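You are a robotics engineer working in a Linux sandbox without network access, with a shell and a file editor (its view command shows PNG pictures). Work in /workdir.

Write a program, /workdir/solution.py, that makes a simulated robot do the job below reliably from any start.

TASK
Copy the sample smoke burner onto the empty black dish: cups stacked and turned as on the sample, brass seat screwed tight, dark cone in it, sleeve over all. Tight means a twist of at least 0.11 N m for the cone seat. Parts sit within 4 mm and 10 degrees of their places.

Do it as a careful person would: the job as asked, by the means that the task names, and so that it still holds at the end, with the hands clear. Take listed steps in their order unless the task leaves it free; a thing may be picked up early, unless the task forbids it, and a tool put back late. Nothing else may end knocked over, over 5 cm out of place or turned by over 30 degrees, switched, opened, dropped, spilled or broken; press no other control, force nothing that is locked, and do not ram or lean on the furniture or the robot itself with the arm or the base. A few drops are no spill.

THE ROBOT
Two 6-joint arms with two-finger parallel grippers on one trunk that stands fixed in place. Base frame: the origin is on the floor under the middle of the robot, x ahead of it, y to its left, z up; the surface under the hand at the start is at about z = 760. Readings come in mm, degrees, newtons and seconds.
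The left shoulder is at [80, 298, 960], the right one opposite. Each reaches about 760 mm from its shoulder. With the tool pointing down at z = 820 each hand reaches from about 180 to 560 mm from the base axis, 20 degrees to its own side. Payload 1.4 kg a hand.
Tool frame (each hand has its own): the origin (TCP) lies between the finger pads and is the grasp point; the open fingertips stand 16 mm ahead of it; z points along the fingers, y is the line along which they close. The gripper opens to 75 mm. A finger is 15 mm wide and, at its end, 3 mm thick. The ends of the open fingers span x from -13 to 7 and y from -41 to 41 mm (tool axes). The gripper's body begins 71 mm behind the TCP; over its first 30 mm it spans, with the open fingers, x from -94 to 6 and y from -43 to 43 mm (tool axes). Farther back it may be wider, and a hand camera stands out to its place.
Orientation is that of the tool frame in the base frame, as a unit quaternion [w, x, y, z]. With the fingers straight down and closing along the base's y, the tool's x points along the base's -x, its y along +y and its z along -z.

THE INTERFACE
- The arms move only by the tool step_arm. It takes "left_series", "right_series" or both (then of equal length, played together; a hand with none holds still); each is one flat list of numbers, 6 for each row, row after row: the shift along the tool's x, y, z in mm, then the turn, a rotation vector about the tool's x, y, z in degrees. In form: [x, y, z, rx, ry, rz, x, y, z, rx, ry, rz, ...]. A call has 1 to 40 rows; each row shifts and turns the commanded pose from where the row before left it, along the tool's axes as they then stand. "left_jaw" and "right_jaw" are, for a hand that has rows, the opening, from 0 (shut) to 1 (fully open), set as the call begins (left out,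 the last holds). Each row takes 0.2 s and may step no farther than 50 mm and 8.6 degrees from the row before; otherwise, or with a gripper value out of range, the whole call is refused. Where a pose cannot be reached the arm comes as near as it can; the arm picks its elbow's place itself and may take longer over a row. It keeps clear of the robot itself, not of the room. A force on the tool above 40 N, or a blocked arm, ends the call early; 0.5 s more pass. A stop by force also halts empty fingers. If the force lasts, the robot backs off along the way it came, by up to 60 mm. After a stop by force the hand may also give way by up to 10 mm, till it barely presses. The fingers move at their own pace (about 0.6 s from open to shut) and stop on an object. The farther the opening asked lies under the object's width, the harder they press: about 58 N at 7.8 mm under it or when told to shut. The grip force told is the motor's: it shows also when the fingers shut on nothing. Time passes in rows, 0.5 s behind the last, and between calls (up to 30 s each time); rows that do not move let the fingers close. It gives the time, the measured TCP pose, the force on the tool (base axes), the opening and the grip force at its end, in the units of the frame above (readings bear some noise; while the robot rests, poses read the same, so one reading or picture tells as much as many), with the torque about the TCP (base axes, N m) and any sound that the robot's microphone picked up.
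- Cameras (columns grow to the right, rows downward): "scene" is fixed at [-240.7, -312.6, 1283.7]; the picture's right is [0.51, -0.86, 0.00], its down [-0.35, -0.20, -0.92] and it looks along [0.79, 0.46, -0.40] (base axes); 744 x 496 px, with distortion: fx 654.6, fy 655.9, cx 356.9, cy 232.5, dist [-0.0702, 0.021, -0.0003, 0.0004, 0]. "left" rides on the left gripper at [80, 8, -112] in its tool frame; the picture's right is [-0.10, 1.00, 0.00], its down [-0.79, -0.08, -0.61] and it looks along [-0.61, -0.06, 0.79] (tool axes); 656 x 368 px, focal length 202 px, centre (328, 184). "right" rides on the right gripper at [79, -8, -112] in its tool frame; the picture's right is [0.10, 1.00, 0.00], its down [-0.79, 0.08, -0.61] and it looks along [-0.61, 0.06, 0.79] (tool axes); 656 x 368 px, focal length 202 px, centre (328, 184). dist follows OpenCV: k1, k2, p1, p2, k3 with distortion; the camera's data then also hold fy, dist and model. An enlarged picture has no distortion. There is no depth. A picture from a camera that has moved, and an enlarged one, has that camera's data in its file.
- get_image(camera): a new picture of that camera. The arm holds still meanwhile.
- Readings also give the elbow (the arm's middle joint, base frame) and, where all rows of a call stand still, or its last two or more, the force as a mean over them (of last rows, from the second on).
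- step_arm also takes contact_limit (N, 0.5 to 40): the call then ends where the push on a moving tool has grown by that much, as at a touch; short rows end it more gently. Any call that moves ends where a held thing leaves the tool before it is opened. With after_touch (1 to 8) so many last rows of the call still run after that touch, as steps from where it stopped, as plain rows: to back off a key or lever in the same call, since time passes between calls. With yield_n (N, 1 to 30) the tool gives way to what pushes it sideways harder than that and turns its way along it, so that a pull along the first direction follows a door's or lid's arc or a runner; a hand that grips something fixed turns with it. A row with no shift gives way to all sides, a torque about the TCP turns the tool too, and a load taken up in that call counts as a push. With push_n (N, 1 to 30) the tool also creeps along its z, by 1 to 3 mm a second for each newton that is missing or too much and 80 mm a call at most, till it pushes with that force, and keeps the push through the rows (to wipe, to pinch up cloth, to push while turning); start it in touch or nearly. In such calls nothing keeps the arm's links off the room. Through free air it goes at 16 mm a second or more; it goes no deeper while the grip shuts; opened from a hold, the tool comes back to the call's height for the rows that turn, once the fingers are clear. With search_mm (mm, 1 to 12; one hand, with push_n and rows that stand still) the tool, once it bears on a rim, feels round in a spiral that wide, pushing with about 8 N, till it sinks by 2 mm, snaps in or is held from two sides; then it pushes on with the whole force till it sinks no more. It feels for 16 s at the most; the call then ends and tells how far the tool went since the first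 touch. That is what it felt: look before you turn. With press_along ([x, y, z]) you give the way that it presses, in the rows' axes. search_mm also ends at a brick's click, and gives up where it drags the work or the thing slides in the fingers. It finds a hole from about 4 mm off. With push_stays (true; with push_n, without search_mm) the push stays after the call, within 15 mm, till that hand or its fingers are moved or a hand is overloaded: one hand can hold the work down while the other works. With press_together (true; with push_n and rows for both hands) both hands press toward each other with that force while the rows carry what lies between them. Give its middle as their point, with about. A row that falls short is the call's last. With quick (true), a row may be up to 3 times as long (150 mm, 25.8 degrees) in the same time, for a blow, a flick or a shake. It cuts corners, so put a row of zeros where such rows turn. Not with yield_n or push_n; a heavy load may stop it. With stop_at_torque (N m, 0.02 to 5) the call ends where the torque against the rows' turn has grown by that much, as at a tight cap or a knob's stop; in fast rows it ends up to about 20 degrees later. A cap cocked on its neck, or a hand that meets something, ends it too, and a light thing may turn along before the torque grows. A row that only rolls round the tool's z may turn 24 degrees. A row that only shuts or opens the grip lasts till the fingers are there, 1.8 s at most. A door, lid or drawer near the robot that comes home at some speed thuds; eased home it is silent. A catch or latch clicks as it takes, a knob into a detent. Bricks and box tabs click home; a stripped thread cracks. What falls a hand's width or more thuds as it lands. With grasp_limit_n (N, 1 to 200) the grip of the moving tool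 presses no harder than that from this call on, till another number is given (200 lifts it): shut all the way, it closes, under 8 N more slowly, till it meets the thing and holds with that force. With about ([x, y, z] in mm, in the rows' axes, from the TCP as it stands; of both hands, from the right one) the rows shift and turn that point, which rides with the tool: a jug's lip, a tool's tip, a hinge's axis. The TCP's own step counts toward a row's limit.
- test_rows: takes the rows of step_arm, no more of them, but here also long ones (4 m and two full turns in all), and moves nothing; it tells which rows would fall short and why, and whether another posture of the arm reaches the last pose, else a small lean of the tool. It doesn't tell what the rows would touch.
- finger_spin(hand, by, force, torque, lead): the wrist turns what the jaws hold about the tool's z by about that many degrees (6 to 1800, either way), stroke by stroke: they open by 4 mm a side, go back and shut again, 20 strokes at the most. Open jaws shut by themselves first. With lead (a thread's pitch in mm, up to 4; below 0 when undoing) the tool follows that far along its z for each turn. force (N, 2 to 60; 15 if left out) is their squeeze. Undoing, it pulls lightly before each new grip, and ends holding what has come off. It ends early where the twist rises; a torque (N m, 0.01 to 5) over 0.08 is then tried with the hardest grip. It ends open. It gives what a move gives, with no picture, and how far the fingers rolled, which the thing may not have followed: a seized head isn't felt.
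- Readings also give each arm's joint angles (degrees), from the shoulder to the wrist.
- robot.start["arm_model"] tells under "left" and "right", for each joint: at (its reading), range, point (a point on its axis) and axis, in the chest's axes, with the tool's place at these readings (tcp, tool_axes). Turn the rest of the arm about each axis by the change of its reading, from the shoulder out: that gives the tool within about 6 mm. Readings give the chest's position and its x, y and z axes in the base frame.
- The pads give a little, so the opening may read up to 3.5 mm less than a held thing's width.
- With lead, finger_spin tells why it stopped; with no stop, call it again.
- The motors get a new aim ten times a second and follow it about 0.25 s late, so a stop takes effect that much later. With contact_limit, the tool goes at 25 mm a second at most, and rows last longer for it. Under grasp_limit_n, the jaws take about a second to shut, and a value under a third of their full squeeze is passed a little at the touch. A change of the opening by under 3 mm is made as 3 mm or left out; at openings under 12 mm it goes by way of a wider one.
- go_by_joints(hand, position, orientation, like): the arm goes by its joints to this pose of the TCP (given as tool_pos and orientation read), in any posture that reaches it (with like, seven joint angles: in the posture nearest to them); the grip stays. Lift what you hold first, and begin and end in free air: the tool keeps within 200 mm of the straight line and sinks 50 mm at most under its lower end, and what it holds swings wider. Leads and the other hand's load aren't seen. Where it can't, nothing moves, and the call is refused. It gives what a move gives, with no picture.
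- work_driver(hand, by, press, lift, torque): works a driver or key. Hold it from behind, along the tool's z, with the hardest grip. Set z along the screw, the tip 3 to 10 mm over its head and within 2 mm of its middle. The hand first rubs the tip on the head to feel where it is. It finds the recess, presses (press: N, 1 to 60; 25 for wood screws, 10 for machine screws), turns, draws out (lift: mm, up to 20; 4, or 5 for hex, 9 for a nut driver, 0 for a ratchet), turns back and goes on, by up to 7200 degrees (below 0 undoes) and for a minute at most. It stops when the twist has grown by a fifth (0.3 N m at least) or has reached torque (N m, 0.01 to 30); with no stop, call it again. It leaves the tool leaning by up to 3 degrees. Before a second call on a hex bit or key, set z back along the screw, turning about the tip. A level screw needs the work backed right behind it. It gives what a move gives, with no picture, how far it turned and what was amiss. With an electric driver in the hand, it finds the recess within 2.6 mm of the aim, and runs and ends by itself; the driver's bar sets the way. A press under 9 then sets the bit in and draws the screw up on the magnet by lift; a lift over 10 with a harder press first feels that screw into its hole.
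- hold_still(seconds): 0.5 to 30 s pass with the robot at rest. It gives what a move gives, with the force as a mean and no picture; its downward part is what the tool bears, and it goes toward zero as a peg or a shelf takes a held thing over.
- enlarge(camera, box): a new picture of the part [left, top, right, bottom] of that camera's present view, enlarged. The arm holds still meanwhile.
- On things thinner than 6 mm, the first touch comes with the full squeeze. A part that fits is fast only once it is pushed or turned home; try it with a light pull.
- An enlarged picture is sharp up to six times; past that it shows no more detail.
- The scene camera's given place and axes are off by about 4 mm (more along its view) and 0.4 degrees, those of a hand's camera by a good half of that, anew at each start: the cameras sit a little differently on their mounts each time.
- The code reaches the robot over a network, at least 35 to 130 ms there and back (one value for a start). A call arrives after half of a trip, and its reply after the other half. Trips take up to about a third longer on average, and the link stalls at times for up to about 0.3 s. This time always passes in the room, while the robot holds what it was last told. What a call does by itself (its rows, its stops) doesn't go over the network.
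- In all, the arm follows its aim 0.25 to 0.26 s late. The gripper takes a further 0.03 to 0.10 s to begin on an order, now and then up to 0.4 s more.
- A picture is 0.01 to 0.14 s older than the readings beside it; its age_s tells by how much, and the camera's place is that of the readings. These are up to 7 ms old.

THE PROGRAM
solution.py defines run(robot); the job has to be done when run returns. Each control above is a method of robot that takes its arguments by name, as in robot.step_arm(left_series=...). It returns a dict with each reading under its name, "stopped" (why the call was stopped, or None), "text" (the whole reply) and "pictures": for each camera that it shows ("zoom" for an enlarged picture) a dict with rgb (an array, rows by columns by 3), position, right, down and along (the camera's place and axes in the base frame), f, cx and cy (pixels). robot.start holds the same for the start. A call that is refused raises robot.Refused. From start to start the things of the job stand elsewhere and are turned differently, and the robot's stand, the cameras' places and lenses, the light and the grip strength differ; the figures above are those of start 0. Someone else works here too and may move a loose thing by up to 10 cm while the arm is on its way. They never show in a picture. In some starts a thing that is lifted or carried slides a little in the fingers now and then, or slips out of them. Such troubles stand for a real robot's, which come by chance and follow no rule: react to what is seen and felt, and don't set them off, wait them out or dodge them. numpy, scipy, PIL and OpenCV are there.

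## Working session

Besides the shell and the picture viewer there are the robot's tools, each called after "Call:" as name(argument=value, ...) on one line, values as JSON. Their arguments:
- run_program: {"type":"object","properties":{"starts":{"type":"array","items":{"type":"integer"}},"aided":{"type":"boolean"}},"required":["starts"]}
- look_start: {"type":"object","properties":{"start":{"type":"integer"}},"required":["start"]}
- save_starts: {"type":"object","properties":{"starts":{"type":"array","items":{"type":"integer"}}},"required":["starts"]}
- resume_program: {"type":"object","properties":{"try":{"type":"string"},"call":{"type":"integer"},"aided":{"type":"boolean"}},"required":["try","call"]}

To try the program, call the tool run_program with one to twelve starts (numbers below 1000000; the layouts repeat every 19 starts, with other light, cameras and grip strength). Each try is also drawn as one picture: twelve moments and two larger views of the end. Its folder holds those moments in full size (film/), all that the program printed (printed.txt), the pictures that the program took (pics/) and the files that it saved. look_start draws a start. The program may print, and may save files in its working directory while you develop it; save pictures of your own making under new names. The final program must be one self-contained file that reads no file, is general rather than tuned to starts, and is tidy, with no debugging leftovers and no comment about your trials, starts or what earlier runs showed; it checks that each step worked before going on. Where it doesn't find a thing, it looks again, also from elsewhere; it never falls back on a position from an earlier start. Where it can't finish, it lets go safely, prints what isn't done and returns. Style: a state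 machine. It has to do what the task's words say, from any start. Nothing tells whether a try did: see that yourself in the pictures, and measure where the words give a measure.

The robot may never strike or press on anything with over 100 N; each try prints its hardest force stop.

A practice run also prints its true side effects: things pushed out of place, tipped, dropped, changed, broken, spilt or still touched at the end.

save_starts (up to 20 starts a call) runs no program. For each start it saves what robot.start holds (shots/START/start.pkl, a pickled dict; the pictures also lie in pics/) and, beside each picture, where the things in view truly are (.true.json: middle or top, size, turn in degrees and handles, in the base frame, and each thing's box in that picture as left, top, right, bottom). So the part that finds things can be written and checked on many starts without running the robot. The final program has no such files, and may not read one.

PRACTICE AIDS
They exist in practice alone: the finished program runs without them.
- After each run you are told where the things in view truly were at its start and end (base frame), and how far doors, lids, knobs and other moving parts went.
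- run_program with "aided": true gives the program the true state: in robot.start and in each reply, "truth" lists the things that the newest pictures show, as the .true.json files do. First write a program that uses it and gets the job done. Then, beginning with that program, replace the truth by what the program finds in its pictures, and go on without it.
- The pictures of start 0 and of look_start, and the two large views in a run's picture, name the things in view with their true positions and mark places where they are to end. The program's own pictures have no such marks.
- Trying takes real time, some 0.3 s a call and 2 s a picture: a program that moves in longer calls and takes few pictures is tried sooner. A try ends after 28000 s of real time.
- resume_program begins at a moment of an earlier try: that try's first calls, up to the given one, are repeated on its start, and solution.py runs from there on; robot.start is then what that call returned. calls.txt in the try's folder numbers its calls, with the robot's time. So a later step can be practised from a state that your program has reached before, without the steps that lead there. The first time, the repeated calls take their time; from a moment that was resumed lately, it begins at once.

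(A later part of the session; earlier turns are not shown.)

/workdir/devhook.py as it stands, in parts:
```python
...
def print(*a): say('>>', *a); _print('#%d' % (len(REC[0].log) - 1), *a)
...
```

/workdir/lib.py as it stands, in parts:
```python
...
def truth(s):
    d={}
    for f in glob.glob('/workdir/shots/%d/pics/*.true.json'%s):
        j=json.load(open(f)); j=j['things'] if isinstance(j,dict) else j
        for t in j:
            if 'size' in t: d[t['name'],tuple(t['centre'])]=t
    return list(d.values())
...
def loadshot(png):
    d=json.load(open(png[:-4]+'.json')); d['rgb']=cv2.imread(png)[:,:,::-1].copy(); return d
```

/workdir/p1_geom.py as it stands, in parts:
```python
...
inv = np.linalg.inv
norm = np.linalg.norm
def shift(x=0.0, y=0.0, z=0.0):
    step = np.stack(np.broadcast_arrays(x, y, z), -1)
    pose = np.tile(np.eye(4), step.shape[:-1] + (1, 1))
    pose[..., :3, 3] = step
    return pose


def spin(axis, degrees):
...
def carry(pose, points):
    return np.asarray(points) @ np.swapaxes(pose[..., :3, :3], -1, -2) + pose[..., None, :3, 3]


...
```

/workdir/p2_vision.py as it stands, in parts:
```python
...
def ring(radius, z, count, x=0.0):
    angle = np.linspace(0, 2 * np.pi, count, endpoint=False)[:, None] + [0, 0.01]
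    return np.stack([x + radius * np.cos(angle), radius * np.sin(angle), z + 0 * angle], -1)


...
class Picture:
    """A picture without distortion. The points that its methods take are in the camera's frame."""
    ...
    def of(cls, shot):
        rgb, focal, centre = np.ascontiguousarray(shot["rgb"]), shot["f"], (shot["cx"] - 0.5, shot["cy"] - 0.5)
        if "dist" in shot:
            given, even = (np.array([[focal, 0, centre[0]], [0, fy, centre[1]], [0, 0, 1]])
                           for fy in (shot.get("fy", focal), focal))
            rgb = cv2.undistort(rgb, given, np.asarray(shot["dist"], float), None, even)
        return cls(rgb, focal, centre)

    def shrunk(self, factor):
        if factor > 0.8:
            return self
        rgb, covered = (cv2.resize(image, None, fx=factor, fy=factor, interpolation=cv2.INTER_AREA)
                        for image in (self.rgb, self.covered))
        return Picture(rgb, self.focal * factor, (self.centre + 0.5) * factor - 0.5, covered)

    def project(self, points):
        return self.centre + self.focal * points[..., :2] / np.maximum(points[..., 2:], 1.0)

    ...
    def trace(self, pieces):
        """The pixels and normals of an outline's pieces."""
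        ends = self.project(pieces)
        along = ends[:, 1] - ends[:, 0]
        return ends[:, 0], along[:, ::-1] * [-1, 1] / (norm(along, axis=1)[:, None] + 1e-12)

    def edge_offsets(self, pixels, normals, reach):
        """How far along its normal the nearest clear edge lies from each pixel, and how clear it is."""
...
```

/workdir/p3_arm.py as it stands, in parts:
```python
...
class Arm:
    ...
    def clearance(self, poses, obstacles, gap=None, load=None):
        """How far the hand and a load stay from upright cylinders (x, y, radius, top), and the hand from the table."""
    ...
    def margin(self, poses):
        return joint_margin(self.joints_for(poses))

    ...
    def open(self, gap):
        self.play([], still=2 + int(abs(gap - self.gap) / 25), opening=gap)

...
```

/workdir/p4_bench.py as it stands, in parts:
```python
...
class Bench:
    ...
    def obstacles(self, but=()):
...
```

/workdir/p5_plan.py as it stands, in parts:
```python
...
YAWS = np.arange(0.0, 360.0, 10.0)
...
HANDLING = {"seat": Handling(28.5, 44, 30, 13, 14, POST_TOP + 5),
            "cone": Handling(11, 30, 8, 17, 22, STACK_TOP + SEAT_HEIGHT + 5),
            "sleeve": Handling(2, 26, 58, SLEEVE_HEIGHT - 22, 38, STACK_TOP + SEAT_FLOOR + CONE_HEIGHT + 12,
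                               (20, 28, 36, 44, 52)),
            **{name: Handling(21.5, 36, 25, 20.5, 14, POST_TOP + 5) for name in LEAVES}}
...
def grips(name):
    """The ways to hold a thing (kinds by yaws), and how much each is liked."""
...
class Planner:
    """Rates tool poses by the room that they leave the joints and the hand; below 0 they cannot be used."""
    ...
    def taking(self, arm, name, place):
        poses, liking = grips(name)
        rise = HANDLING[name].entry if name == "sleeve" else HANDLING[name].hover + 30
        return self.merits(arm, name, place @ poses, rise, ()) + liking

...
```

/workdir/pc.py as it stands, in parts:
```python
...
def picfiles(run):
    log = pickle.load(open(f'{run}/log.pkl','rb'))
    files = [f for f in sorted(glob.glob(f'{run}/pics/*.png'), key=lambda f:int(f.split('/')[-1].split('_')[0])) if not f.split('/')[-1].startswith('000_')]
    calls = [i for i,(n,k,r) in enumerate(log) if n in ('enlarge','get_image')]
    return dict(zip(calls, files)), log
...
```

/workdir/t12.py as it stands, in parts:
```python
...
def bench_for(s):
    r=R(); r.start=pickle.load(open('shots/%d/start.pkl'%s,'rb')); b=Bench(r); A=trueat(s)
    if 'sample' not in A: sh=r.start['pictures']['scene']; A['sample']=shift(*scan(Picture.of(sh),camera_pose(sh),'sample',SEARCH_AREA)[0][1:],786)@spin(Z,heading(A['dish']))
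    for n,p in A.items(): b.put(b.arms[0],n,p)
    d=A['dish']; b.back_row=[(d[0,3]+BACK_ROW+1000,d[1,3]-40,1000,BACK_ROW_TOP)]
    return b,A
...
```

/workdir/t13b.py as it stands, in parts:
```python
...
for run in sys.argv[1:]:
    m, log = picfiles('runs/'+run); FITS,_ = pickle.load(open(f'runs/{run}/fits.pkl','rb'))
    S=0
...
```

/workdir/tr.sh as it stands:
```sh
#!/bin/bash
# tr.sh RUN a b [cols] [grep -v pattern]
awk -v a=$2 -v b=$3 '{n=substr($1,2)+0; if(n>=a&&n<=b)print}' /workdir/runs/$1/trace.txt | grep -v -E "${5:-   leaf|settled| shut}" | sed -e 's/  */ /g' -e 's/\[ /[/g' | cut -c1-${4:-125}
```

View /workdir/runs/014_start2/film.png

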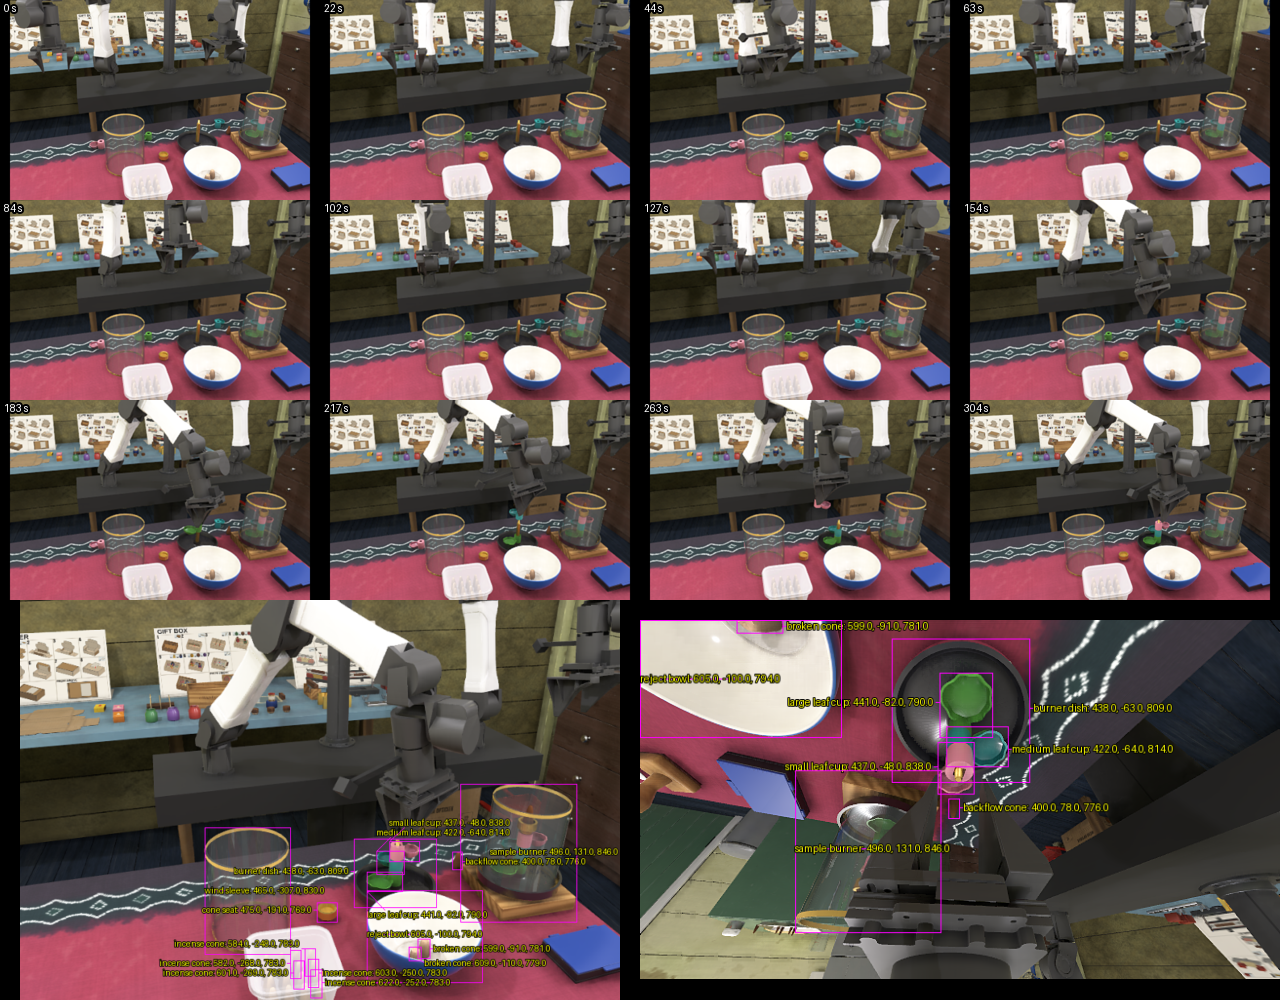

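```bash
cd /workdir && cat pc.py && python3 pc.py 014_start2 3 0.6 127 138 156 191 194 197 200 203 206 && cat > t16.py <<'E'
from t12 import *
b,A=bench_for(2); P=Planner(b)
print({n:p[:3,3].round() for n,p in A.items()})
for n,tg in (('green cup',shift(z=18)@spin(Z,-90)),('teal cup',shift(z=42)@spin(Z,180)),('pink cup',shift(z=66)@spin(Z,90))):
    b.standing.pop(n); b.built[n]=tg
for dx,dy in ((0,0),(4,-4),(5,3)):
  place=shift(dx,dy)@A['seat']
  for arm in b.arms:
    poses=place@grips('seat')[0]; way=np.array([shift(z=s*44)@poses for s in (0,.5,1)])
    jm=arm.margin(way).min(0); m=P.taking(arm,'seat',place)
    i=np.unravel_index(m.argmax(),m.shape); print(arm.hand,m.max().round(),HANDLING['seat'].tilts[i[0]],YAWS[i[1]],'jm',jm[i].round(), [(np.round(o).astype(int)[:3].tolist(),float(arm.clearance(way[:,i[0],i[1]],[o],50).min().round())) for o in b.obstacles(('seat',)) if arm.clearance(way[:,i[0],i[1]],[o],50).min()<20])
E
python3 t16.py
```

```text
#!/usr/bin/env python3
# pc.py RUN cols scale call... (f<call> for fit overlay) -> v/m.png
import sys, glob, pickle, cv2, numpy as np
def picfiles(run):
    log = pickle.load(open(f'{run}/log.pkl','rb'))
    files = [f for f in sorted(glob.glob(f'{run}/pics/*.png'), key=lambda f:int(f.split('/')[-1].split('_')[0])) if not f.split('/')[-1].startswith('000_')]
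    calls = [i for i,(n,k,r) in enumerate(log) if n in ('enlarge','get_image')]
    return dict(zip(calls, files)), log
if __name__ == '__main__':
    run = glob.glob('runs/'+sys.argv[1]+'*')[0] if not sys.argv[1].startswith('runs') else sys.argv[1]
    cols, sc = int(sys.argv[2]), float(sys.argv[3]); m, _ = picfiles(run); ims = []
    for a in sys.argv[4:]:
        im = cv2.imread(f'{run}/fit_{int(a[1:]):03d}.jpg' if a[0]=='f' else m[int(a)])
        im = cv2.resize(im, (int(656*sc), int(368*sc)), interpolation=cv2.INTER_AREA); cv2.putText(im, a, (4,16), 0, .55, (0,255,255), 2); ims.append(im)
    while len(ims) % cols: ims.append(0*ims[0])
    cv2.imwrite('v/m.png', np.vstack([np.hstack(ims[i:i+cols]) for i in range(0,len(ims),cols)])); print('ok')
ok
{'dish': array([438., -63., 760.]), 'green cup': array([ 355., -208.,  760.]), 'teal cup': array([346.,  64., 760.]), 'pink cup': array([ 359., -370.,  760.]), 'seat': array([ 475., -191.,  760.]), 'cone': array([400.,  78., 760.]), 'sleeve': array([ 465., -307.,  760.]), 'sample': array([496., 131., 786.])}
left 31.0 43 120.0 jm 12.0 [([438, -63, 67], 10.0), ([438, -63, 6], 10.0), ([400, 78, 8], 10.0), ([400, 78, 6], 10.0), ([465, -307, 58], 8.0), ([496, 131, 70], 10.0), ([496, 131, 58], 10.0), ([438, -63, 12], 10.0), ([409, -66, 22], 10.0), ([438, -63, 12], 10.0), ([435, -37, 20], 10.0), ([438, -63, 12], 10.0), ([461, -61, 17], 10.0), ([550, 69, 13], 10.0), ([558, 185, 13], 10.0), ([442, 193, 13], 10.0), ([434, 77, 13], 10.0), ([531, 90, 31], 10.0), ([537, 166, 31], 10.0), ([461, 172, 31], 10.0), ([455, 96, 31], 10.0), ([1516, -103, 1000], 10.0), ([-99825, 0, 100000], 10.0), ([0, 0, 35], 10.0), ([60, 300, 55], 10.0), ([60, -300, 55], 10.0)]
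right 35.0 43 120.0 jm 49.0 [([438, -63, 67], 10.0), ([438, -63, 6], 10.0), ([400, 78, 8], 10.0), ([400, 78, 6], 10.0), ([465, -307, 58], 8.0), ([496, 131, 70], 10.0), ([496, 131, 58], 10.0), ([438, -63, 12], 10.0), ([409, -66, 22], 10.0), ([438, -63, 12], 10.0), ([435, -37, 20], 10.0), ([438, -63, 12], 10.0), ([461, -61, 17], 10.0), ([550, 69, 13], 10.0), ([558, 185, 13], 10.0), ([442, 193, 13], 10.0), ([434, 77, 13], 10.0), ([531, 90, 31], 10.0), ([537, 166, 31], 10.0), ([461, 172, 31], 10.0), ([455, 96, 31], 10.0), ([1516, -103, 1000], 10.0), ([-99825, 0, 100000], 10.0), ([0, 0, 35], 10.0), ([60, 300, 55], 10.0), ([60, -300, 55], 10.0)]
left -78.0 43 120.0 jm 7.0 [([438, -63, 67], 9.0), ([438, -63, 6], 10.0), ([400, 78, 8], 10.0), ([400, 78, 6], 10.0), ([465, -307, 58], 4.0), ([496, 131, 70], 10.0), ([496, 131, 58], 10.0), ([438, -63, 12], 10.0), ([409, -66, 22], 10.0), ([438, -63, 12], 10.0), ([435, -37, 20], 10.0), ([438, -63, 12], 10.0), ([461, -61, 17], 10.0), ([550, 69, 13], 10.0), ([558, 185, 13], 10.0), ([442, 193, 13], 10.0), ([434, 77, 13], 10.0), ([531, 90, 31], 10.0), ([537, 166, 31], 10.0), ([461, 172, 31], 10.0), ([455, 96, 31], 10.0), ([1516, -103, 1000], 8.0), ([-99825, 0, 100000], 10.0), ([0, 0, 35], 10.0), ([60, 300, 55], 10.0), ([60, -300, 55], 10.0)]
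right -70.0 43 120.0 jm 50.0 [([438, -63, 67], 9.0), ([438, -63, 6], 10.0), ([400, 78, 8], 10.0), ([400, 78, 6], 10.0), ([465, -307, 58], 4.0), ([496, 131, 70], 10.0), ([496, 131, 58], 10.0), ([438, -63, 12], 10.0), ([409, -66, 22], 10.0), ([438, -63, 12], 10.0), ([435, -37, 20], 10.0), ([438, -63, 12], 10.0), ([461, -61, 17], 10.0), ([550, 69, 13], 10.0), ([558, 185, 13], 10.0), ([442, 193, 13], 10.0), ([434, 77, 13], 10.0), ([531, 90, 31], 10.0), ([537, 166, 31], 10.0), ([461, 172, 31], 10.0), ([455, 96, 31], 10.0), ([1516, -103, 1000], 8.0), ([-99825, 0, 100000], 10.0), ([0, 0, 35], 10.0), ([60, 300, 55], 10.0), ([60, -300, 55], 10.0)]
left 29.0 43 120.0 jm 11.0 [([438, -63, 67], 8.0), ([438, -63, 6], 10.0), ([400, 78, 8], 10.0), ([400, 78, 6], 10.0), ([465, -307, 58], 10.0), ([496, 131, 70], 10.0), ([496, 131, 58], 10.0), ([438, -63, 12], 10.0), ([409, -66, 22], 8.0), ([438, -63, 12], 10.0), ([435, -37, 20], 10.0), ([438, -63, 12], 10.0), ([461, -61, 17], 10.0), ([550, 69, 13], 10.0), ([558, 185, 13], 10.0), ([442, 193, 13], 10.0), ([434, 77, 13], 10.0), ([531, 90, 31], 10.0), ([537, 166, 31], 10.0), ([461, 172, 31], 10.0), ([455, 96, 31], 10.0), ([1516, -103, 1000], 6.0), ([-99825, 0, 100000], 10.0), ([0, 0, 35], 10.0), ([60, 300, 55], 10.0), ([60, -300, 55], 10.0)]
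right 39.0 28 160.0 jm 65.0 [([438, -63, 67], 11.0), ([438, -63, 6], 11.0), ([400, 78, 8], 11.0), ([400, 78, 6], 11.0), ([465, -307, 58], 6.0), ([496, 131, 70], 11.0), ([496, 131, 58], 11.0), ([438, -63, 12], 11.0), ([409, -66, 22], 11.0), ([438, -63, 12], 11.0), ([435, -37, 20], 11.0), ([438, -63, 12], 11.0), ([461, -61, 17], 11.0), ([550, 69, 13], 11.0), ([558, 185, 13], 11.0), ([442, 193, 13], 11.0), ([434, 77, 13], 11.0), ([531, 90, 31], 11.0), ([537, 166, 31], 11.0), ([461, 172, 31], 11.0), ([455, 96, 31], 11.0), ([1516, -103, 1000], 10.0), ([-99825, 0, 100000], 11.0), ([0, 0, 35], 11.0), ([60, 300, 55], 11.0), ([60, -300, 55], 11.0)]
```

View /workdir/v/m.png

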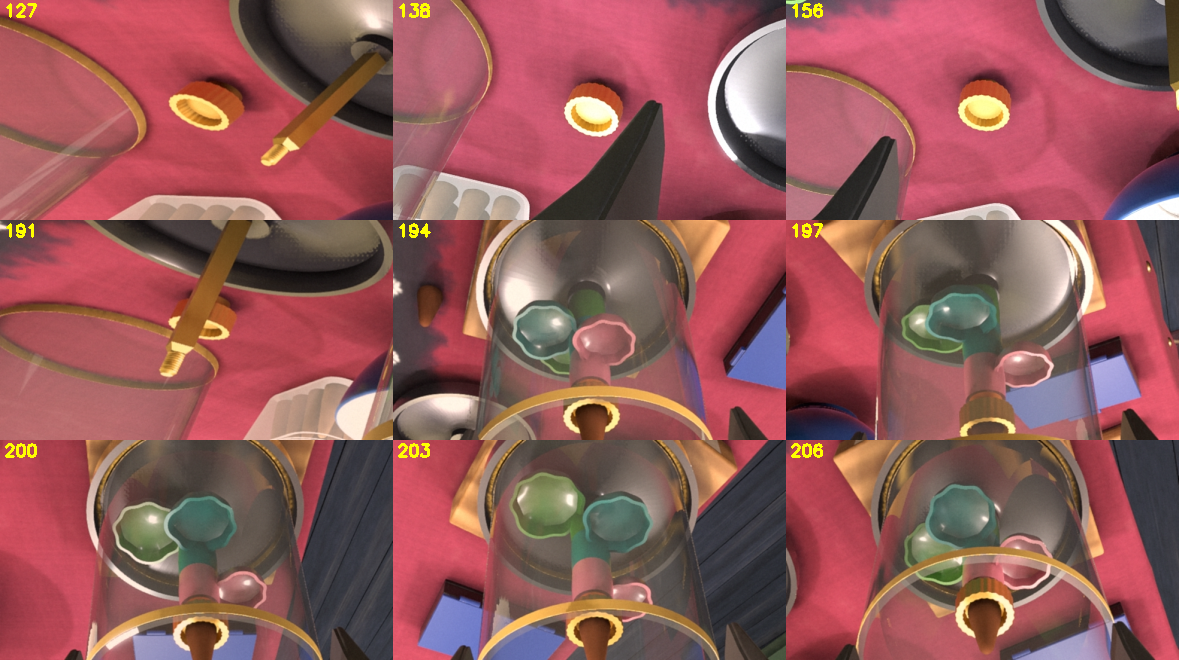

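```bash
cd /workdir && grep -H "!!" runs/01[1-4]*/trace.txt | grep -v "torque" | cut -c1-200 | head; grep -A0 "   leaf" runs/014_start2/trace.txt | awk '{n=substr($1,2)+0; if(n>190&&n<222)printf "%s:%s/%s ", $1,$3,$5}'; echo; cat t9.py | head -30; grep -n "held" runs/01[24]*/trace.txt | awk '{print $1,$3,$4,$6,$7,$11,$12,$13,$14,$15,$16}' | sed 's/runs.//; s/trace.txt:[0-9]*://' | grep -E "cone|sleeve" | head -30
```

```text
runs/012_start1/trace.txt:#231 !! ['left hand out of reach, approached as far as the arm can: row 2 (row 2: joint 4 at its end (1 is at the shoulder); short by 6.0 mm and 0.0 degrees)'] None
runs/012_start1/trace.txt:#268 !! [] stopped in row 12 (left hand): the force on the tool passed its limit at 44 N (the readings are from after the stop); the commanded pose is now the measured one
runs/014_start0/trace.txt:#179 !! [] stopped in row 6 (left hand): the held thing left the tool; the commanded pose is now the measured one
runs/014_start0/trace.txt:#577 !! ['heard: thud, thud, thud, thud'] None
#194:-116/0.16 #194:-177/0.06 #194:90/0.26 #197:-87/0.49 #197:-178/0.17 #197:82/0.22 #200:-87/0.62 #200:179/0.14 #200:83/0.23 #203:-87/0.51 #203:-180/0.17 #203:84/0.19 #206:-87/0.47 #206:-179/0.18 #206:87/0.19 #209:-87/0.39 #209:-179/0.15 #209:86/0.21 #214:-114/0.16 #214:180/0.08 #214:86/0.16 #217:-87/0.38 #217:180/0.30 #217:84/0.29 #220:-93/0.46 #220:178/0.41 #220:85/0.24 
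from lib import *
import sys
L=pickle.load(open('runs/%s/log.pkl'%sys.argv[1],'rb')); h=sys.argv[4] if len(sys.argv)>4 else 'left'
for i in range(int(sys.argv[2]),min(len(L),int(sys.argv[3]))):
    n,k,r=L[i]
    if n!='step_arm': print(i,n); continue
    if h+'_series' not in k: print(i,'other'); continue
    T=rd(r,h); rows=np.reshape(k[h+'_series'],(-1,6)); M=np.eye(4)
    for row in rows: M=M@from_step(row)
    print(i,len(rows),{a:b for a,b in k.items() if 'series' not in a and 'along' not in a},'cmd',(T[:3,:3]@M[:3,3]).round(1),'pos',T[:3,3],'yaw %.1f'%heading(T@FINGERS_DOWN),'F',r[h+'_ft_force'],'gap',r[h+'_finger_gap'],r['clock'],[x for x in r if ' ' in x and 'joint' not in x and 'chest' not in x])
012_start0/#541 cone OK 0.85 n18 [ 0.2 0.2 -0.2 0.0] at
012_start0/#543 cone OK 0.75 n18 [-0.8 -0.4 0.1 0.0] at [390.8
012_start0/#550 cone OK 0.70 n18 [ 0.4 0.6 -0.4 -0.0] at
012_start0/#558 cone OK 0.65 n18 [-0.1 0.2 -0.2 -0.0] at [391.5
012_start0/#566 cone OK 0.65 n18 [ 0.5 0.4 -0.1 -0.0] at
012_start0/#572 cone OK 0.65 n18 [-0.1 0.1 0.2 0.0] at [391.8
012_start0/#592 sleeve OK 0.80 n81 [-0.5 -0.2 1.2 -0.0] at [495.0
012_start0/#606 sleeve OK 0.62 n84 [-1.6 -2.4 5.8 0.0] at [393.9
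014_start0/#489 cone NO 0.45 n17 [ 1.4 -1.1 0.2 -0.0] at
014_start0/#490 cone OK 0.60 n17 [-0.6 -0.1 1.9 0.0] at [347.5
014_start0/#492 cone NO 0.50 n20 [-1.0 0.1 -0.0 0.0] at [478.6
014_start0/#493 cone NO 0.54 n18 [-1.5 0.8 0.8 0.0] at [478.1
014_start0/#501 cone OK 0.60 n18 [-0.2 0.2 0.4 0.0] at [480.9
014_start0/#552 sleeve NO 0.56 n129 [-0.9 -2.5 1.5 -0.1] at [492.2
014_start0/#553 sleeve OK 0.59 n127 [-2.0 -2.0 1.7 -0.2] at [491.5
014_start0/#575 sleeve NO 0.45 n129 [-0.1 -1.2 3.8 -0.0] at [487.6
014_start0/#576 sleeve NO 0.45 n126 [ 3.1 0.1 4.0 -0.0] at
014_start1/#528 cone OK 0.75 n17 [-0.2 0.4 1.1 -0.0] at [414.2
014_start1/#530 cone OK 0.75 n17 [-0.5 0.4 0.6 -0.0] at [529.6
014_start1/#538 cone OK 0.65 n17 [ 0.3 0.4 0.6 -0.0] at
```

```bash
cd /workdir && python3 t9.py 014_start0 168 184 left | cut -c1-190; ./tr.sh 014_start0 160 215 130 | head -30; tail -5 runs/014_start0/calls.txt; ls runs/014_start0 | grep -v fit_
```

```text
168 enlarge
169 11 {'left_jaw': 0.56} cmd [-116.4  -18.4  -38.1] pos [369.4 106.3 833.1] yaw 46.1 F [1.2, -1.7, 0.4] gap 41.9 168.0 ['left_mean force', 'right_mean force']
170 enlarge
171 3 {'left_jaw': 0.48} cmd [ -0.2   1.8 -26.5] pos [370.4 105.7 811.3] yaw 46.5 F [-0.3, 0.1, 0.0] gap 34.8 169.9 []
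172 2 {} cmd [-1.3  2.2 -3.9] pos [368.6 107.7 807.7] yaw 46.1 F [-0.1, -0.5, 0.8] gap 34.8 170.9 []
173 enlarge
174 4 {} cmd [  0.9   2.  -15.4] pos [369.3 110.2 792.7] yaw 45.7 F [1.2, -1.7, 0.3] gap 34.8 172.6 []
175 1 {'grasp_limit_n': 25, 'left_jaw': 0.0} cmd [0. 0. 0.] pos [367.9 109.7 790.6] yaw 45.5 F [-3.4, 2.3, 0.2] gap 21.3 174.0 ['left_mean force', 'right_mean force']
176 2 {} cmd [0. 0. 0.] pos [368.5 110.5 790.7] yaw 45.6 F [-0.9, -1.3, -0.4] gap 21.3 175.0 ['left_mean force', 'right_mean force']
177 5 {} cmd [ 0.2 -0.2 25.5] pos [366.8 111.8 811.9] yaw 45.2 F [-0.7, -0.9, -1.8] gap 21.3 176.6 []
178 enlarge
179 24 {} cmd [110.7 -47.9  88.7] pos [379.5 101.8 831.7] yaw 30.6 F [-0.4, 0.1, -0.6] gap 0.0 179.6 ['stopped in row 6 (left hand)']
180 2 {} cmd [0. 0. 0.] pos [379.6 101.8 831.7] yaw 30.6 F [-0.6, 0.2, -0.9] gap 0.0 180.6 ['left_mean force', 'right_mean force']
181 other
182 16 {} cmd [ 42.   39.1 120.1] pos [337.9 139.2 949.5] yaw -31.9 F [-0.7, -0.3, -1.1] gap 0.0 185.4 ['left_mean force', 'right_mean force']
183 get_image
#164 lower -3.5 [0.6 -0.4 38.5 -0.8 0.7 179.6] down 1.0
#166 == check_cup t 165
#167 l dish OK sup 0.94 n135 col 0.23 d [-0.4 -0.6 0.3 -0.2] at [480.6 93.9 760.3] h -2 lean 0.4 
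#168 l teal cup OK sup 0.96 n50 col 0.92 d [0.9 1.1 -1.6 0.3] at [479.7 92.7 800.7] h 179 lean 0.6 
#168 == fetch t 165
#168 grip pink cup left tilt 20
#170 l pink cup OK sup 0.95 n82 col 1.00 d [0.4 -3.4 -0.4 -0.4] at [367.6 118.6 759.6] h -173 lean 0.2 
#173 l pink cup OK sup 0.95 n82 col 1.00 d [-0.8 -1.1 -0.3 -0.1] at [368.4 119.8 759.7] h -173 lean 0.2 
#178 l pink cup OK sup 0.96 n53 col 1.00 d [-0.2 -0.1 0.1 1.8] at [365.7 122.2 780.6] h -172 lean 1.0 held
#178 == stack_cup t 177
#179 !! [] stopped in row 6 (left hand): the held thing left the tool; the commanded pose is now the measured one
#179 >> stack_cup: the left arm stopped early (stopped in row 6 (left hand): the held thing left the tool; the commanded pose is n
#179 == recover t 180
#181 == search t 182
#183 cand pink cup [(388, 130), (360, 126), (438, -270), (628, 242)]
#184 l pink cup OK sup 0.95 n82 col 1.00 d [0.3 -0.6 -0.5 20.1] at [387.8 130.6 759.5] h -166 lean 0.2 
#184 == fetch t 185
#184 grip pink cup left tilt 12
#186 l pink cup OK sup 0.98 n82 col 1.00 d [-0.3 0.0 -0.6 0.2] at [388.1 130.6 759.4] h -166 lean 0.1 
#188 l pink cup OK sup 1.00 n82 col 1.00 d [-0.0 0.3 -0.3 -0.2] at [388.2 130.4 759.7] h -166 lean 0.4 
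#194 l pink cup OK sup 0.98 n52 col 0.91 d [0.7 -0.2 -0.3 1.2] at [384.7 132.5 780.8] h -165 lean 0.8 held
#194 == stack_cup t 197
#196 l pink cup OK sup 0.96 n52 col 0.82 d [0.3 -0.5 0.4 0.2] at [481.6 93.8 877.6] h 89 lean 1.0 held
#198 l dish OK sup 0.87 n136 col 0.16 d [0.7 -1.4 -0.4 0.1] at [481.2 92.5 759.6] h -1 lean 0.6 
#205 l pink cup OK sup 0.98 n52 col 0.84 d [0.2 -0.5 1.1 0.0] at [482.2 90.5 867.9] h 88 lean 0.5 held
#207 l dish OK sup 0.91 n127 col 0.04 d [-0.2 0.4 -0.5 -0.0] at [481.0 92.9 759.5] h -1 lean 0.5 
#214 l pink cup OK sup 0.96 n52 col 0.84 d [0.3 -0.4 0.3 0.0] at [482.0 92.4 864.0] h 89 lean 0.5 held
774 999.1 s enlarge
775 999.4 s enlarge
776 999.8 s enlarge
777 1002.3 s step_arm
778 1002.4 s get_image
calls.txt
film
film.png
fits.pkl
log.pkl
pics
printed.txt
solution.py
trace.txt
```

```bash
cd /workdir && python3 - <<'E'
from lib import *
for t in truth(0):
    if any(k in t['name'] for k in ('cone seat','backflow','sleeve','burner','leaf')): print(t['name'],t['centre'],t['size'],t['foot_top_z'])
E
grep -h "cone [ON]" runs/014_start0/trace.txt runs/014_start1/trace.txt | awk '{print $1,$2,$4,$6,$7,$NF}' | tr '\n' ';'; python3 pc.py 014_start0 3 0.66 f480 f484 f489 f492 f501 f512 2>&1 | tail -1
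```

```text
burner dish [485.0, 90.0, 809.0] [134.0, 134.0, 99.0] [760.0, 859.0]
large leaf cup [371.0, 37.0, 772.0] [62.0, 44.0, 24.0] [760.0, 784.0]
medium leaf cup [354.0, 214.0, 772.0] [56.0, 38.0, 24.0] [760.0, 784.0]
small leaf cup [359.0, 115.0, 772.0] [50.0, 32.0, 24.0] [760.0, 784.0]
backflow cone [357.0, 298.0, 776.0] [17.0, 17.0, 32.0] [760.0, 791.0]
wind sleeve [510.0, -60.0, 830.0] [116.0, 116.0, 140.0] [760.0, 900.0]
cone seat [369.0, -39.0, 769.0] [29.0, 29.0, 19.0] [760.0, 779.0]
sample burner [482.0, 266.0, 846.0] [134.0, 135.0, 172.0] [760.0, 932.0]
#16 l OK 0.92 n39 0.2;#479 l OK 0.85 n39 0.2;#481 l OK 0.67 n39 0.4;#489 l NO 0.45 n17 held;#490 l OK 0.60 n17 held;#492 l NO 0.50 n20 held;#493 l NO 0.54 n18 held;#501 l OK 0.60 n18 held;#509 l OK 0.86 n29 1.2;#14 l OK 0.72 n39 0.2;#514 l OK 0.92 n39 0.1;#518 l OK 0.77 n39 0.2;#528 l OK 0.75 n17 held;#530 l OK 0.75 n17 held;#538 l OK 0.65 n17 held;#546 l NO 0.37 n25 2.0;
```

```bash
cd /workdir && python3 pc.py 014_start0 2 1 481 f481 492 f492 509 f509
```

```text
ok
```

View /workdir/v/m.png

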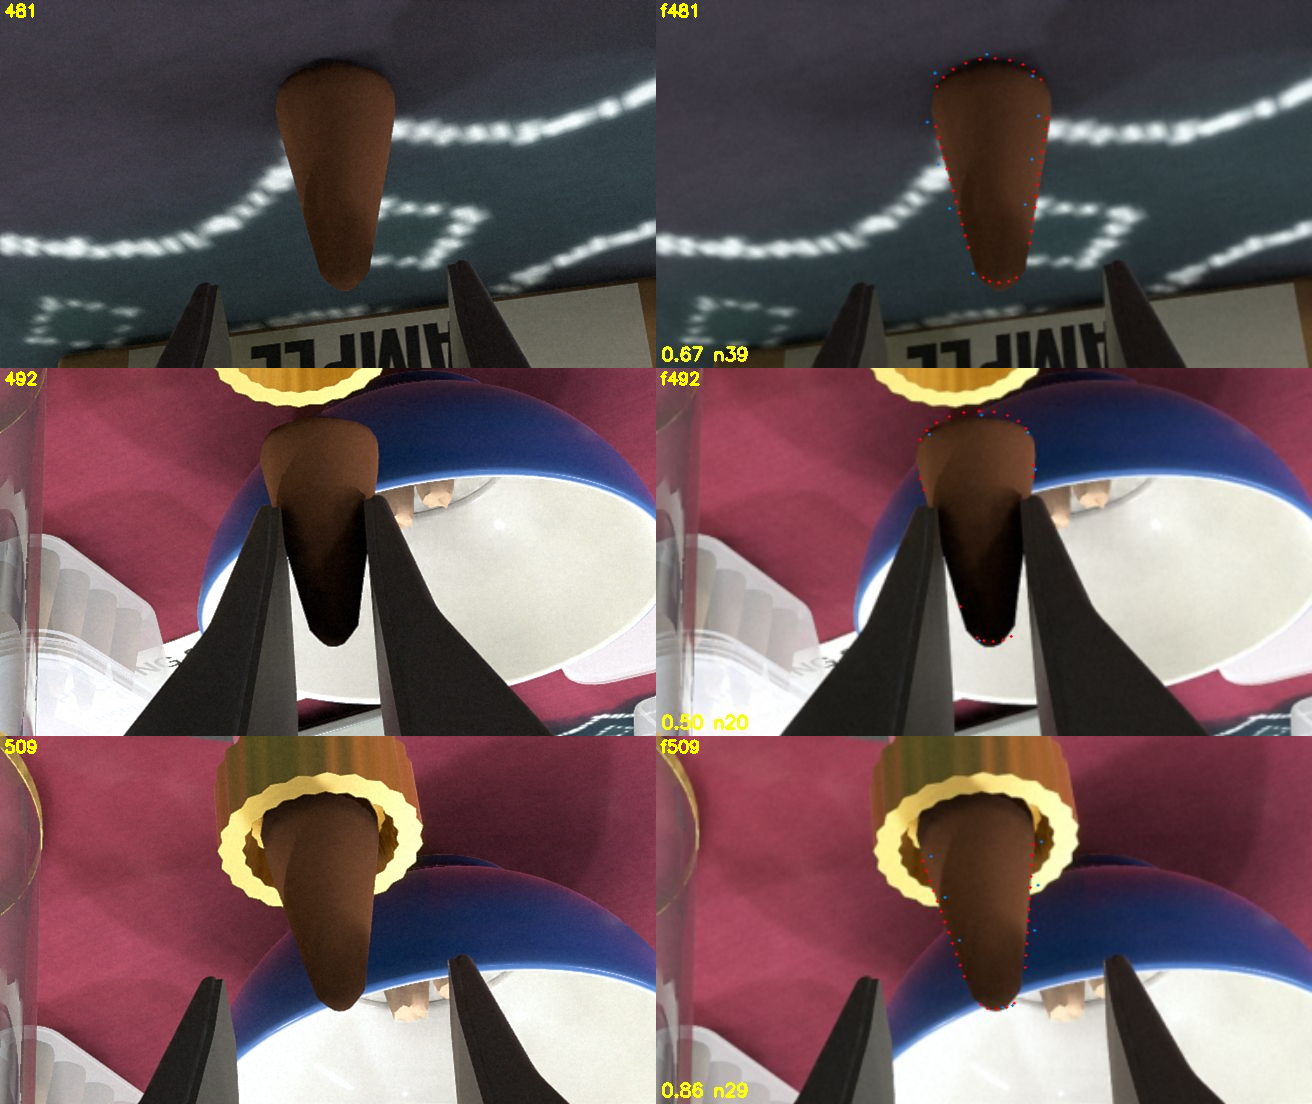

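```bash
cd /workdir && cat > t17.py <<'E'
from lib import *
from pc import picfiles
def silhouette(profile, eye, count):
    points = np.concatenate([ring(radius, z, 48)[:, 0] for radius, z in profile])
    view = points - eye
    axis = view.mean(0) / norm(view.mean(0))
    across = np.cross(axis, [0, 0, 1]); across /= norm(across)
    flat = 1e3*(view / (view @ axis)[:, None]) @ np.array([across, np.cross(axis, across)]).T
    order = cv2.convexHull(flat.astype(np.float32), returnPoints=False)[:, 0]
    order = np.r_[order, order[0]]
    along = np.r_[0, np.cumsum(norm(np.diff(flat[order], axis=0), axis=1))]
    at = (np.arange(count)[:, None] + [0.5, 0.6]) * along[-1] / count
    return np.stack([np.interp(at, along, points[order, k]) for k in range(3)], -1)
data=[]
for run in ('012_start0','014_start0','014_start1'):
    m,log=picfiles('runs/'+run); F,_=pickle.load(open(f'runs/{run}/fits.pkl','rb'))
    for c,h,n,ok,sup,col,cam,pose,load in F:
        if n=='cone' and pose[2,3]<230 and (cam@pose)[2,3]<900 and (ok or load):
            if not load and (cam@pose)[2,3]>800: continue
            p=Picture.of(loadshot(m[c])); p=p.shrunk(6*pose[2,3]/p.focal)
            if load:
                arm=type('A',(),{})(); 
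            data.append([run,c,p,cam,pose,load])
data=[d for d in data if not d[5]]+[d for d in data if d[5]][::2]
def prof(x): return [(x[0],0),(x[1],x[2]),(x[3],x[4]),(x[5],31.5)]
x=np.array([7.0,8.5,3.5,3.8,28,1.5]); D=np.zeros((len(data),3))
def keep(d,P):
    loc=P[:,0]; k=np.ones(len(P),bool)
    if d[5]: k=(loc[:,2]<8)|(loc[:,2]>25)
    else: k=loc[:,2]>2
    return k
for it,reach in enumerate((8,6,4,3,3,2,2)):
    obs=[]
    for d,dd in zip(data,D):
        pose=d[4]@shift(*dd); P=silhouette(prof(x),inv(pose)[:3,3],80); px,nn=d[2].trace(carry(pose,P)); off,w=d[2].edge_offsets(px,nn,reach)
        k=keep(d,P)&(w>.4); obs.append((px+off[:,None]*nn)[k])
    def res(v):
        out=[]
        for d,dd,o in zip(data,v[6:].reshape(-1,3),obs):
            pose=d[4]@shift(*dd); px=d[2].project(carry(pose,silhouette(prof(v[:6]),inv(pose)[:3,3],300)[:,0])).astype(np.float32)
            out+=[[cv2.pointPolygonTest(px,tuple(map(float,q)),True) for q in o], dd/[3,3,.5 if not d[5] else 3]]
        return np.concatenate(out)
    r=least_squares(res,np.r_[x,D.ravel()],loss='soft_l1',f_scale=.5,diff_step=None,x_scale=1,jac=lambda v:np.stack([(res(v+e*.03)-res(v-e*.03))/.06 for e in np.eye(len(v))],1),max_nfev=5)
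    x,D=r.x[:6],r.x[6:].reshape(-1,3); print(x,np.median(abs(r.fun)))
for d,dd in zip(data,D): print(d[0],d[1],d[5],dd,(d[3]@d[4]@shift(*dd))[:3,3])
E
time python3 t17.py
```

```text
[ 7.16  8.61  2.43  3.62 28.88  1.86] 0.6702496463238192
[ 7.09  8.63  2.32  3.57 29.03  1.79] 0.5594941476414506
[ 7.41  8.69  2.02  3.53 29.15  1.67] 0.5538327516875535
[ 7.36  8.69  1.99  3.52 29.09  1.56] 0.4619426587472177
[ 7.65  8.8   1.74  3.49 29.33  1.82] 0.42318584061716286
[ 7.61  8.79  1.73  3.5  29.3   1.8 ] 0.40745223442568934
[ 7.57  8.8   1.73  3.5  29.34  1.83] 0.3980169426323674
012_start0 531 None [ 0.08  0.1  -0.21] [349.87 300.44 760.23]
012_start0 535 None [-0.05 -0.1  -0.06] [350.3  300.61 760.1 ]
014_start0 479 None [-0.03  0.   -0.09] [349.25 301.03 760.64]
014_start0 481 None [ 1.27 -0.4  -0.09] [351.33 301.57 760.36]
014_start1 514 None [-0.76  0.51  0.6 ] [414.43  98.77 762.11]
014_start1 518 None [-0.8   0.59  0.53] [414.95  98.79 761.71]
012_start0 541 cone [ 0.89  1.41 -1.12] [349.37 302.12 782.01]
012_start0 550 cone [ 0.53  0.88 -0.44] [392.04 148.71 874.66]
012_start0 566 cone [ 1.13  1.44 -1.32] [394.   149.57 874.21]
014_start0 489 cone [ 2.15 -0.66 -0.97] [351.52 300.89 781.67]
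014_start0 492 cone [ 2.34 -0.9  -0.79] [480.88  99.48 886.93]
014_start0 501 cone [ 2.26 -1.   -1.29] [483.06  97.99 871.25]
014_start1 530 cone [ 2.69 -1.72 -1.82] [532.44  44.17 879.65]
real	0m12.059s
user	0m14.473s
sys	0m0.124s
```

```bash
cd /workdir && grep -h "sleeve [ON]\|sleeve\b.*tilt\|shut" runs/014_start0/trace.txt | awk '{n=substr($1,2)+0; if(n>509&&n<580)print}' | sed -e 's/  */ /g' -e 's/\[ /[/g' | cut -c1-120; python3 pc.py 014_start0 2 1 $(grep "sleeve [ON]" runs/014_start0/trace.txt | awk '{n=substr($1,2)+0; if(n>509&&n<580)print "f" n}' | sed -n '1p;2p;3p;8p')
```

```text
#513 r sleeve NO sup 0.35 n126 col 0.18 d [0.7 4.3 -1.5 -0.0] at [506.8 -57.9 758.5] h -0 lean 0.8 
#514 r sleeve NO sup 0.55 n126 col 0.36 d [-0.6 3.0 2.3 -0.0] at [505.4 -59.1 762.3] h -0 lean 0.9 
#535 l sleeve OK sup 0.83 n204 col 0.81 d [3.9 -1.6 -3.0 -0.0] at [507.9 -55.6 757.0] h -0 lean 0.2 
#535 grip sleeve right tilt 52
#539 r sleeve OK sup 0.73 n126 col 0.47 d [1.5 2.6 -0.8 0.0] at [509.5 -53.1 759.2] h -0 lean 0.3 
#545 r sleeve OK sup 0.65 n142 col 0.49 d [0.2 -0.4 0.2 0.1] at [509.6 -54.8 760.2] h -0 lean 0.2 
#550 r shut 5.5
#552 r sleeve NO sup 0.56 n129 col 0.50 d [-0.9 -2.5 1.5 -0.1] at [492.2 -67.4 765.7] h -0 lean 3.0 held
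#553 r sleeve OK sup 0.59 n127 col 0.50 d [-2.0 -2.0 1.7 -0.2] at [491.5 -67.4 765.9] h -0 lean 2.8 held
#557 l sleeve OK sup 0.82 n164 col 0.87 d [4.6 -4.0 -4.3 0.0] at [490.6 99.2 912.5] h 27 lean 1.0 
#559 l sleeve OK sup 0.82 n163 col 0.84 d [0.1 -0.6 -0.6 0.0] at [486.2 99.5 915.2] h 27 lean 0.2 
#561 l sleeve OK sup 0.68 n160 col 0.80 d [0.1 1.1 0.8 0.0] at [485.9 100.3 855.4] h 27 lean 0.4 
#565 l sleeve OK sup 0.78 n157 col 0.83 d [0.6 0.9 -0.2 0.0] at [486.7 100.7 818.7] h 27 lean 0.1 
#568 l sleeve OK sup 0.84 n155 col 0.79 d [-0.8 0.7 0.2 -0.0] at [485.2 101.9 798.2] h 27 lean 0.2 
#575 r sleeve NO sup 0.45 n129 col 0.46 d [-0.1 -1.2 3.8 -0.0] at [487.6 98.6 800.1] h 27 lean 0.6 held
#576 r sleeve NO sup 0.45 n126 col 0.49 d [3.1 0.1 4.0 -0.0] at [489.8 101.0 800.1] h 27 lean 0.5 held
ok
```

```bash
cd /workdir && python3 pc.py 014_start0 2 1 f513 f539 f552 f565
```

```text
ok
```

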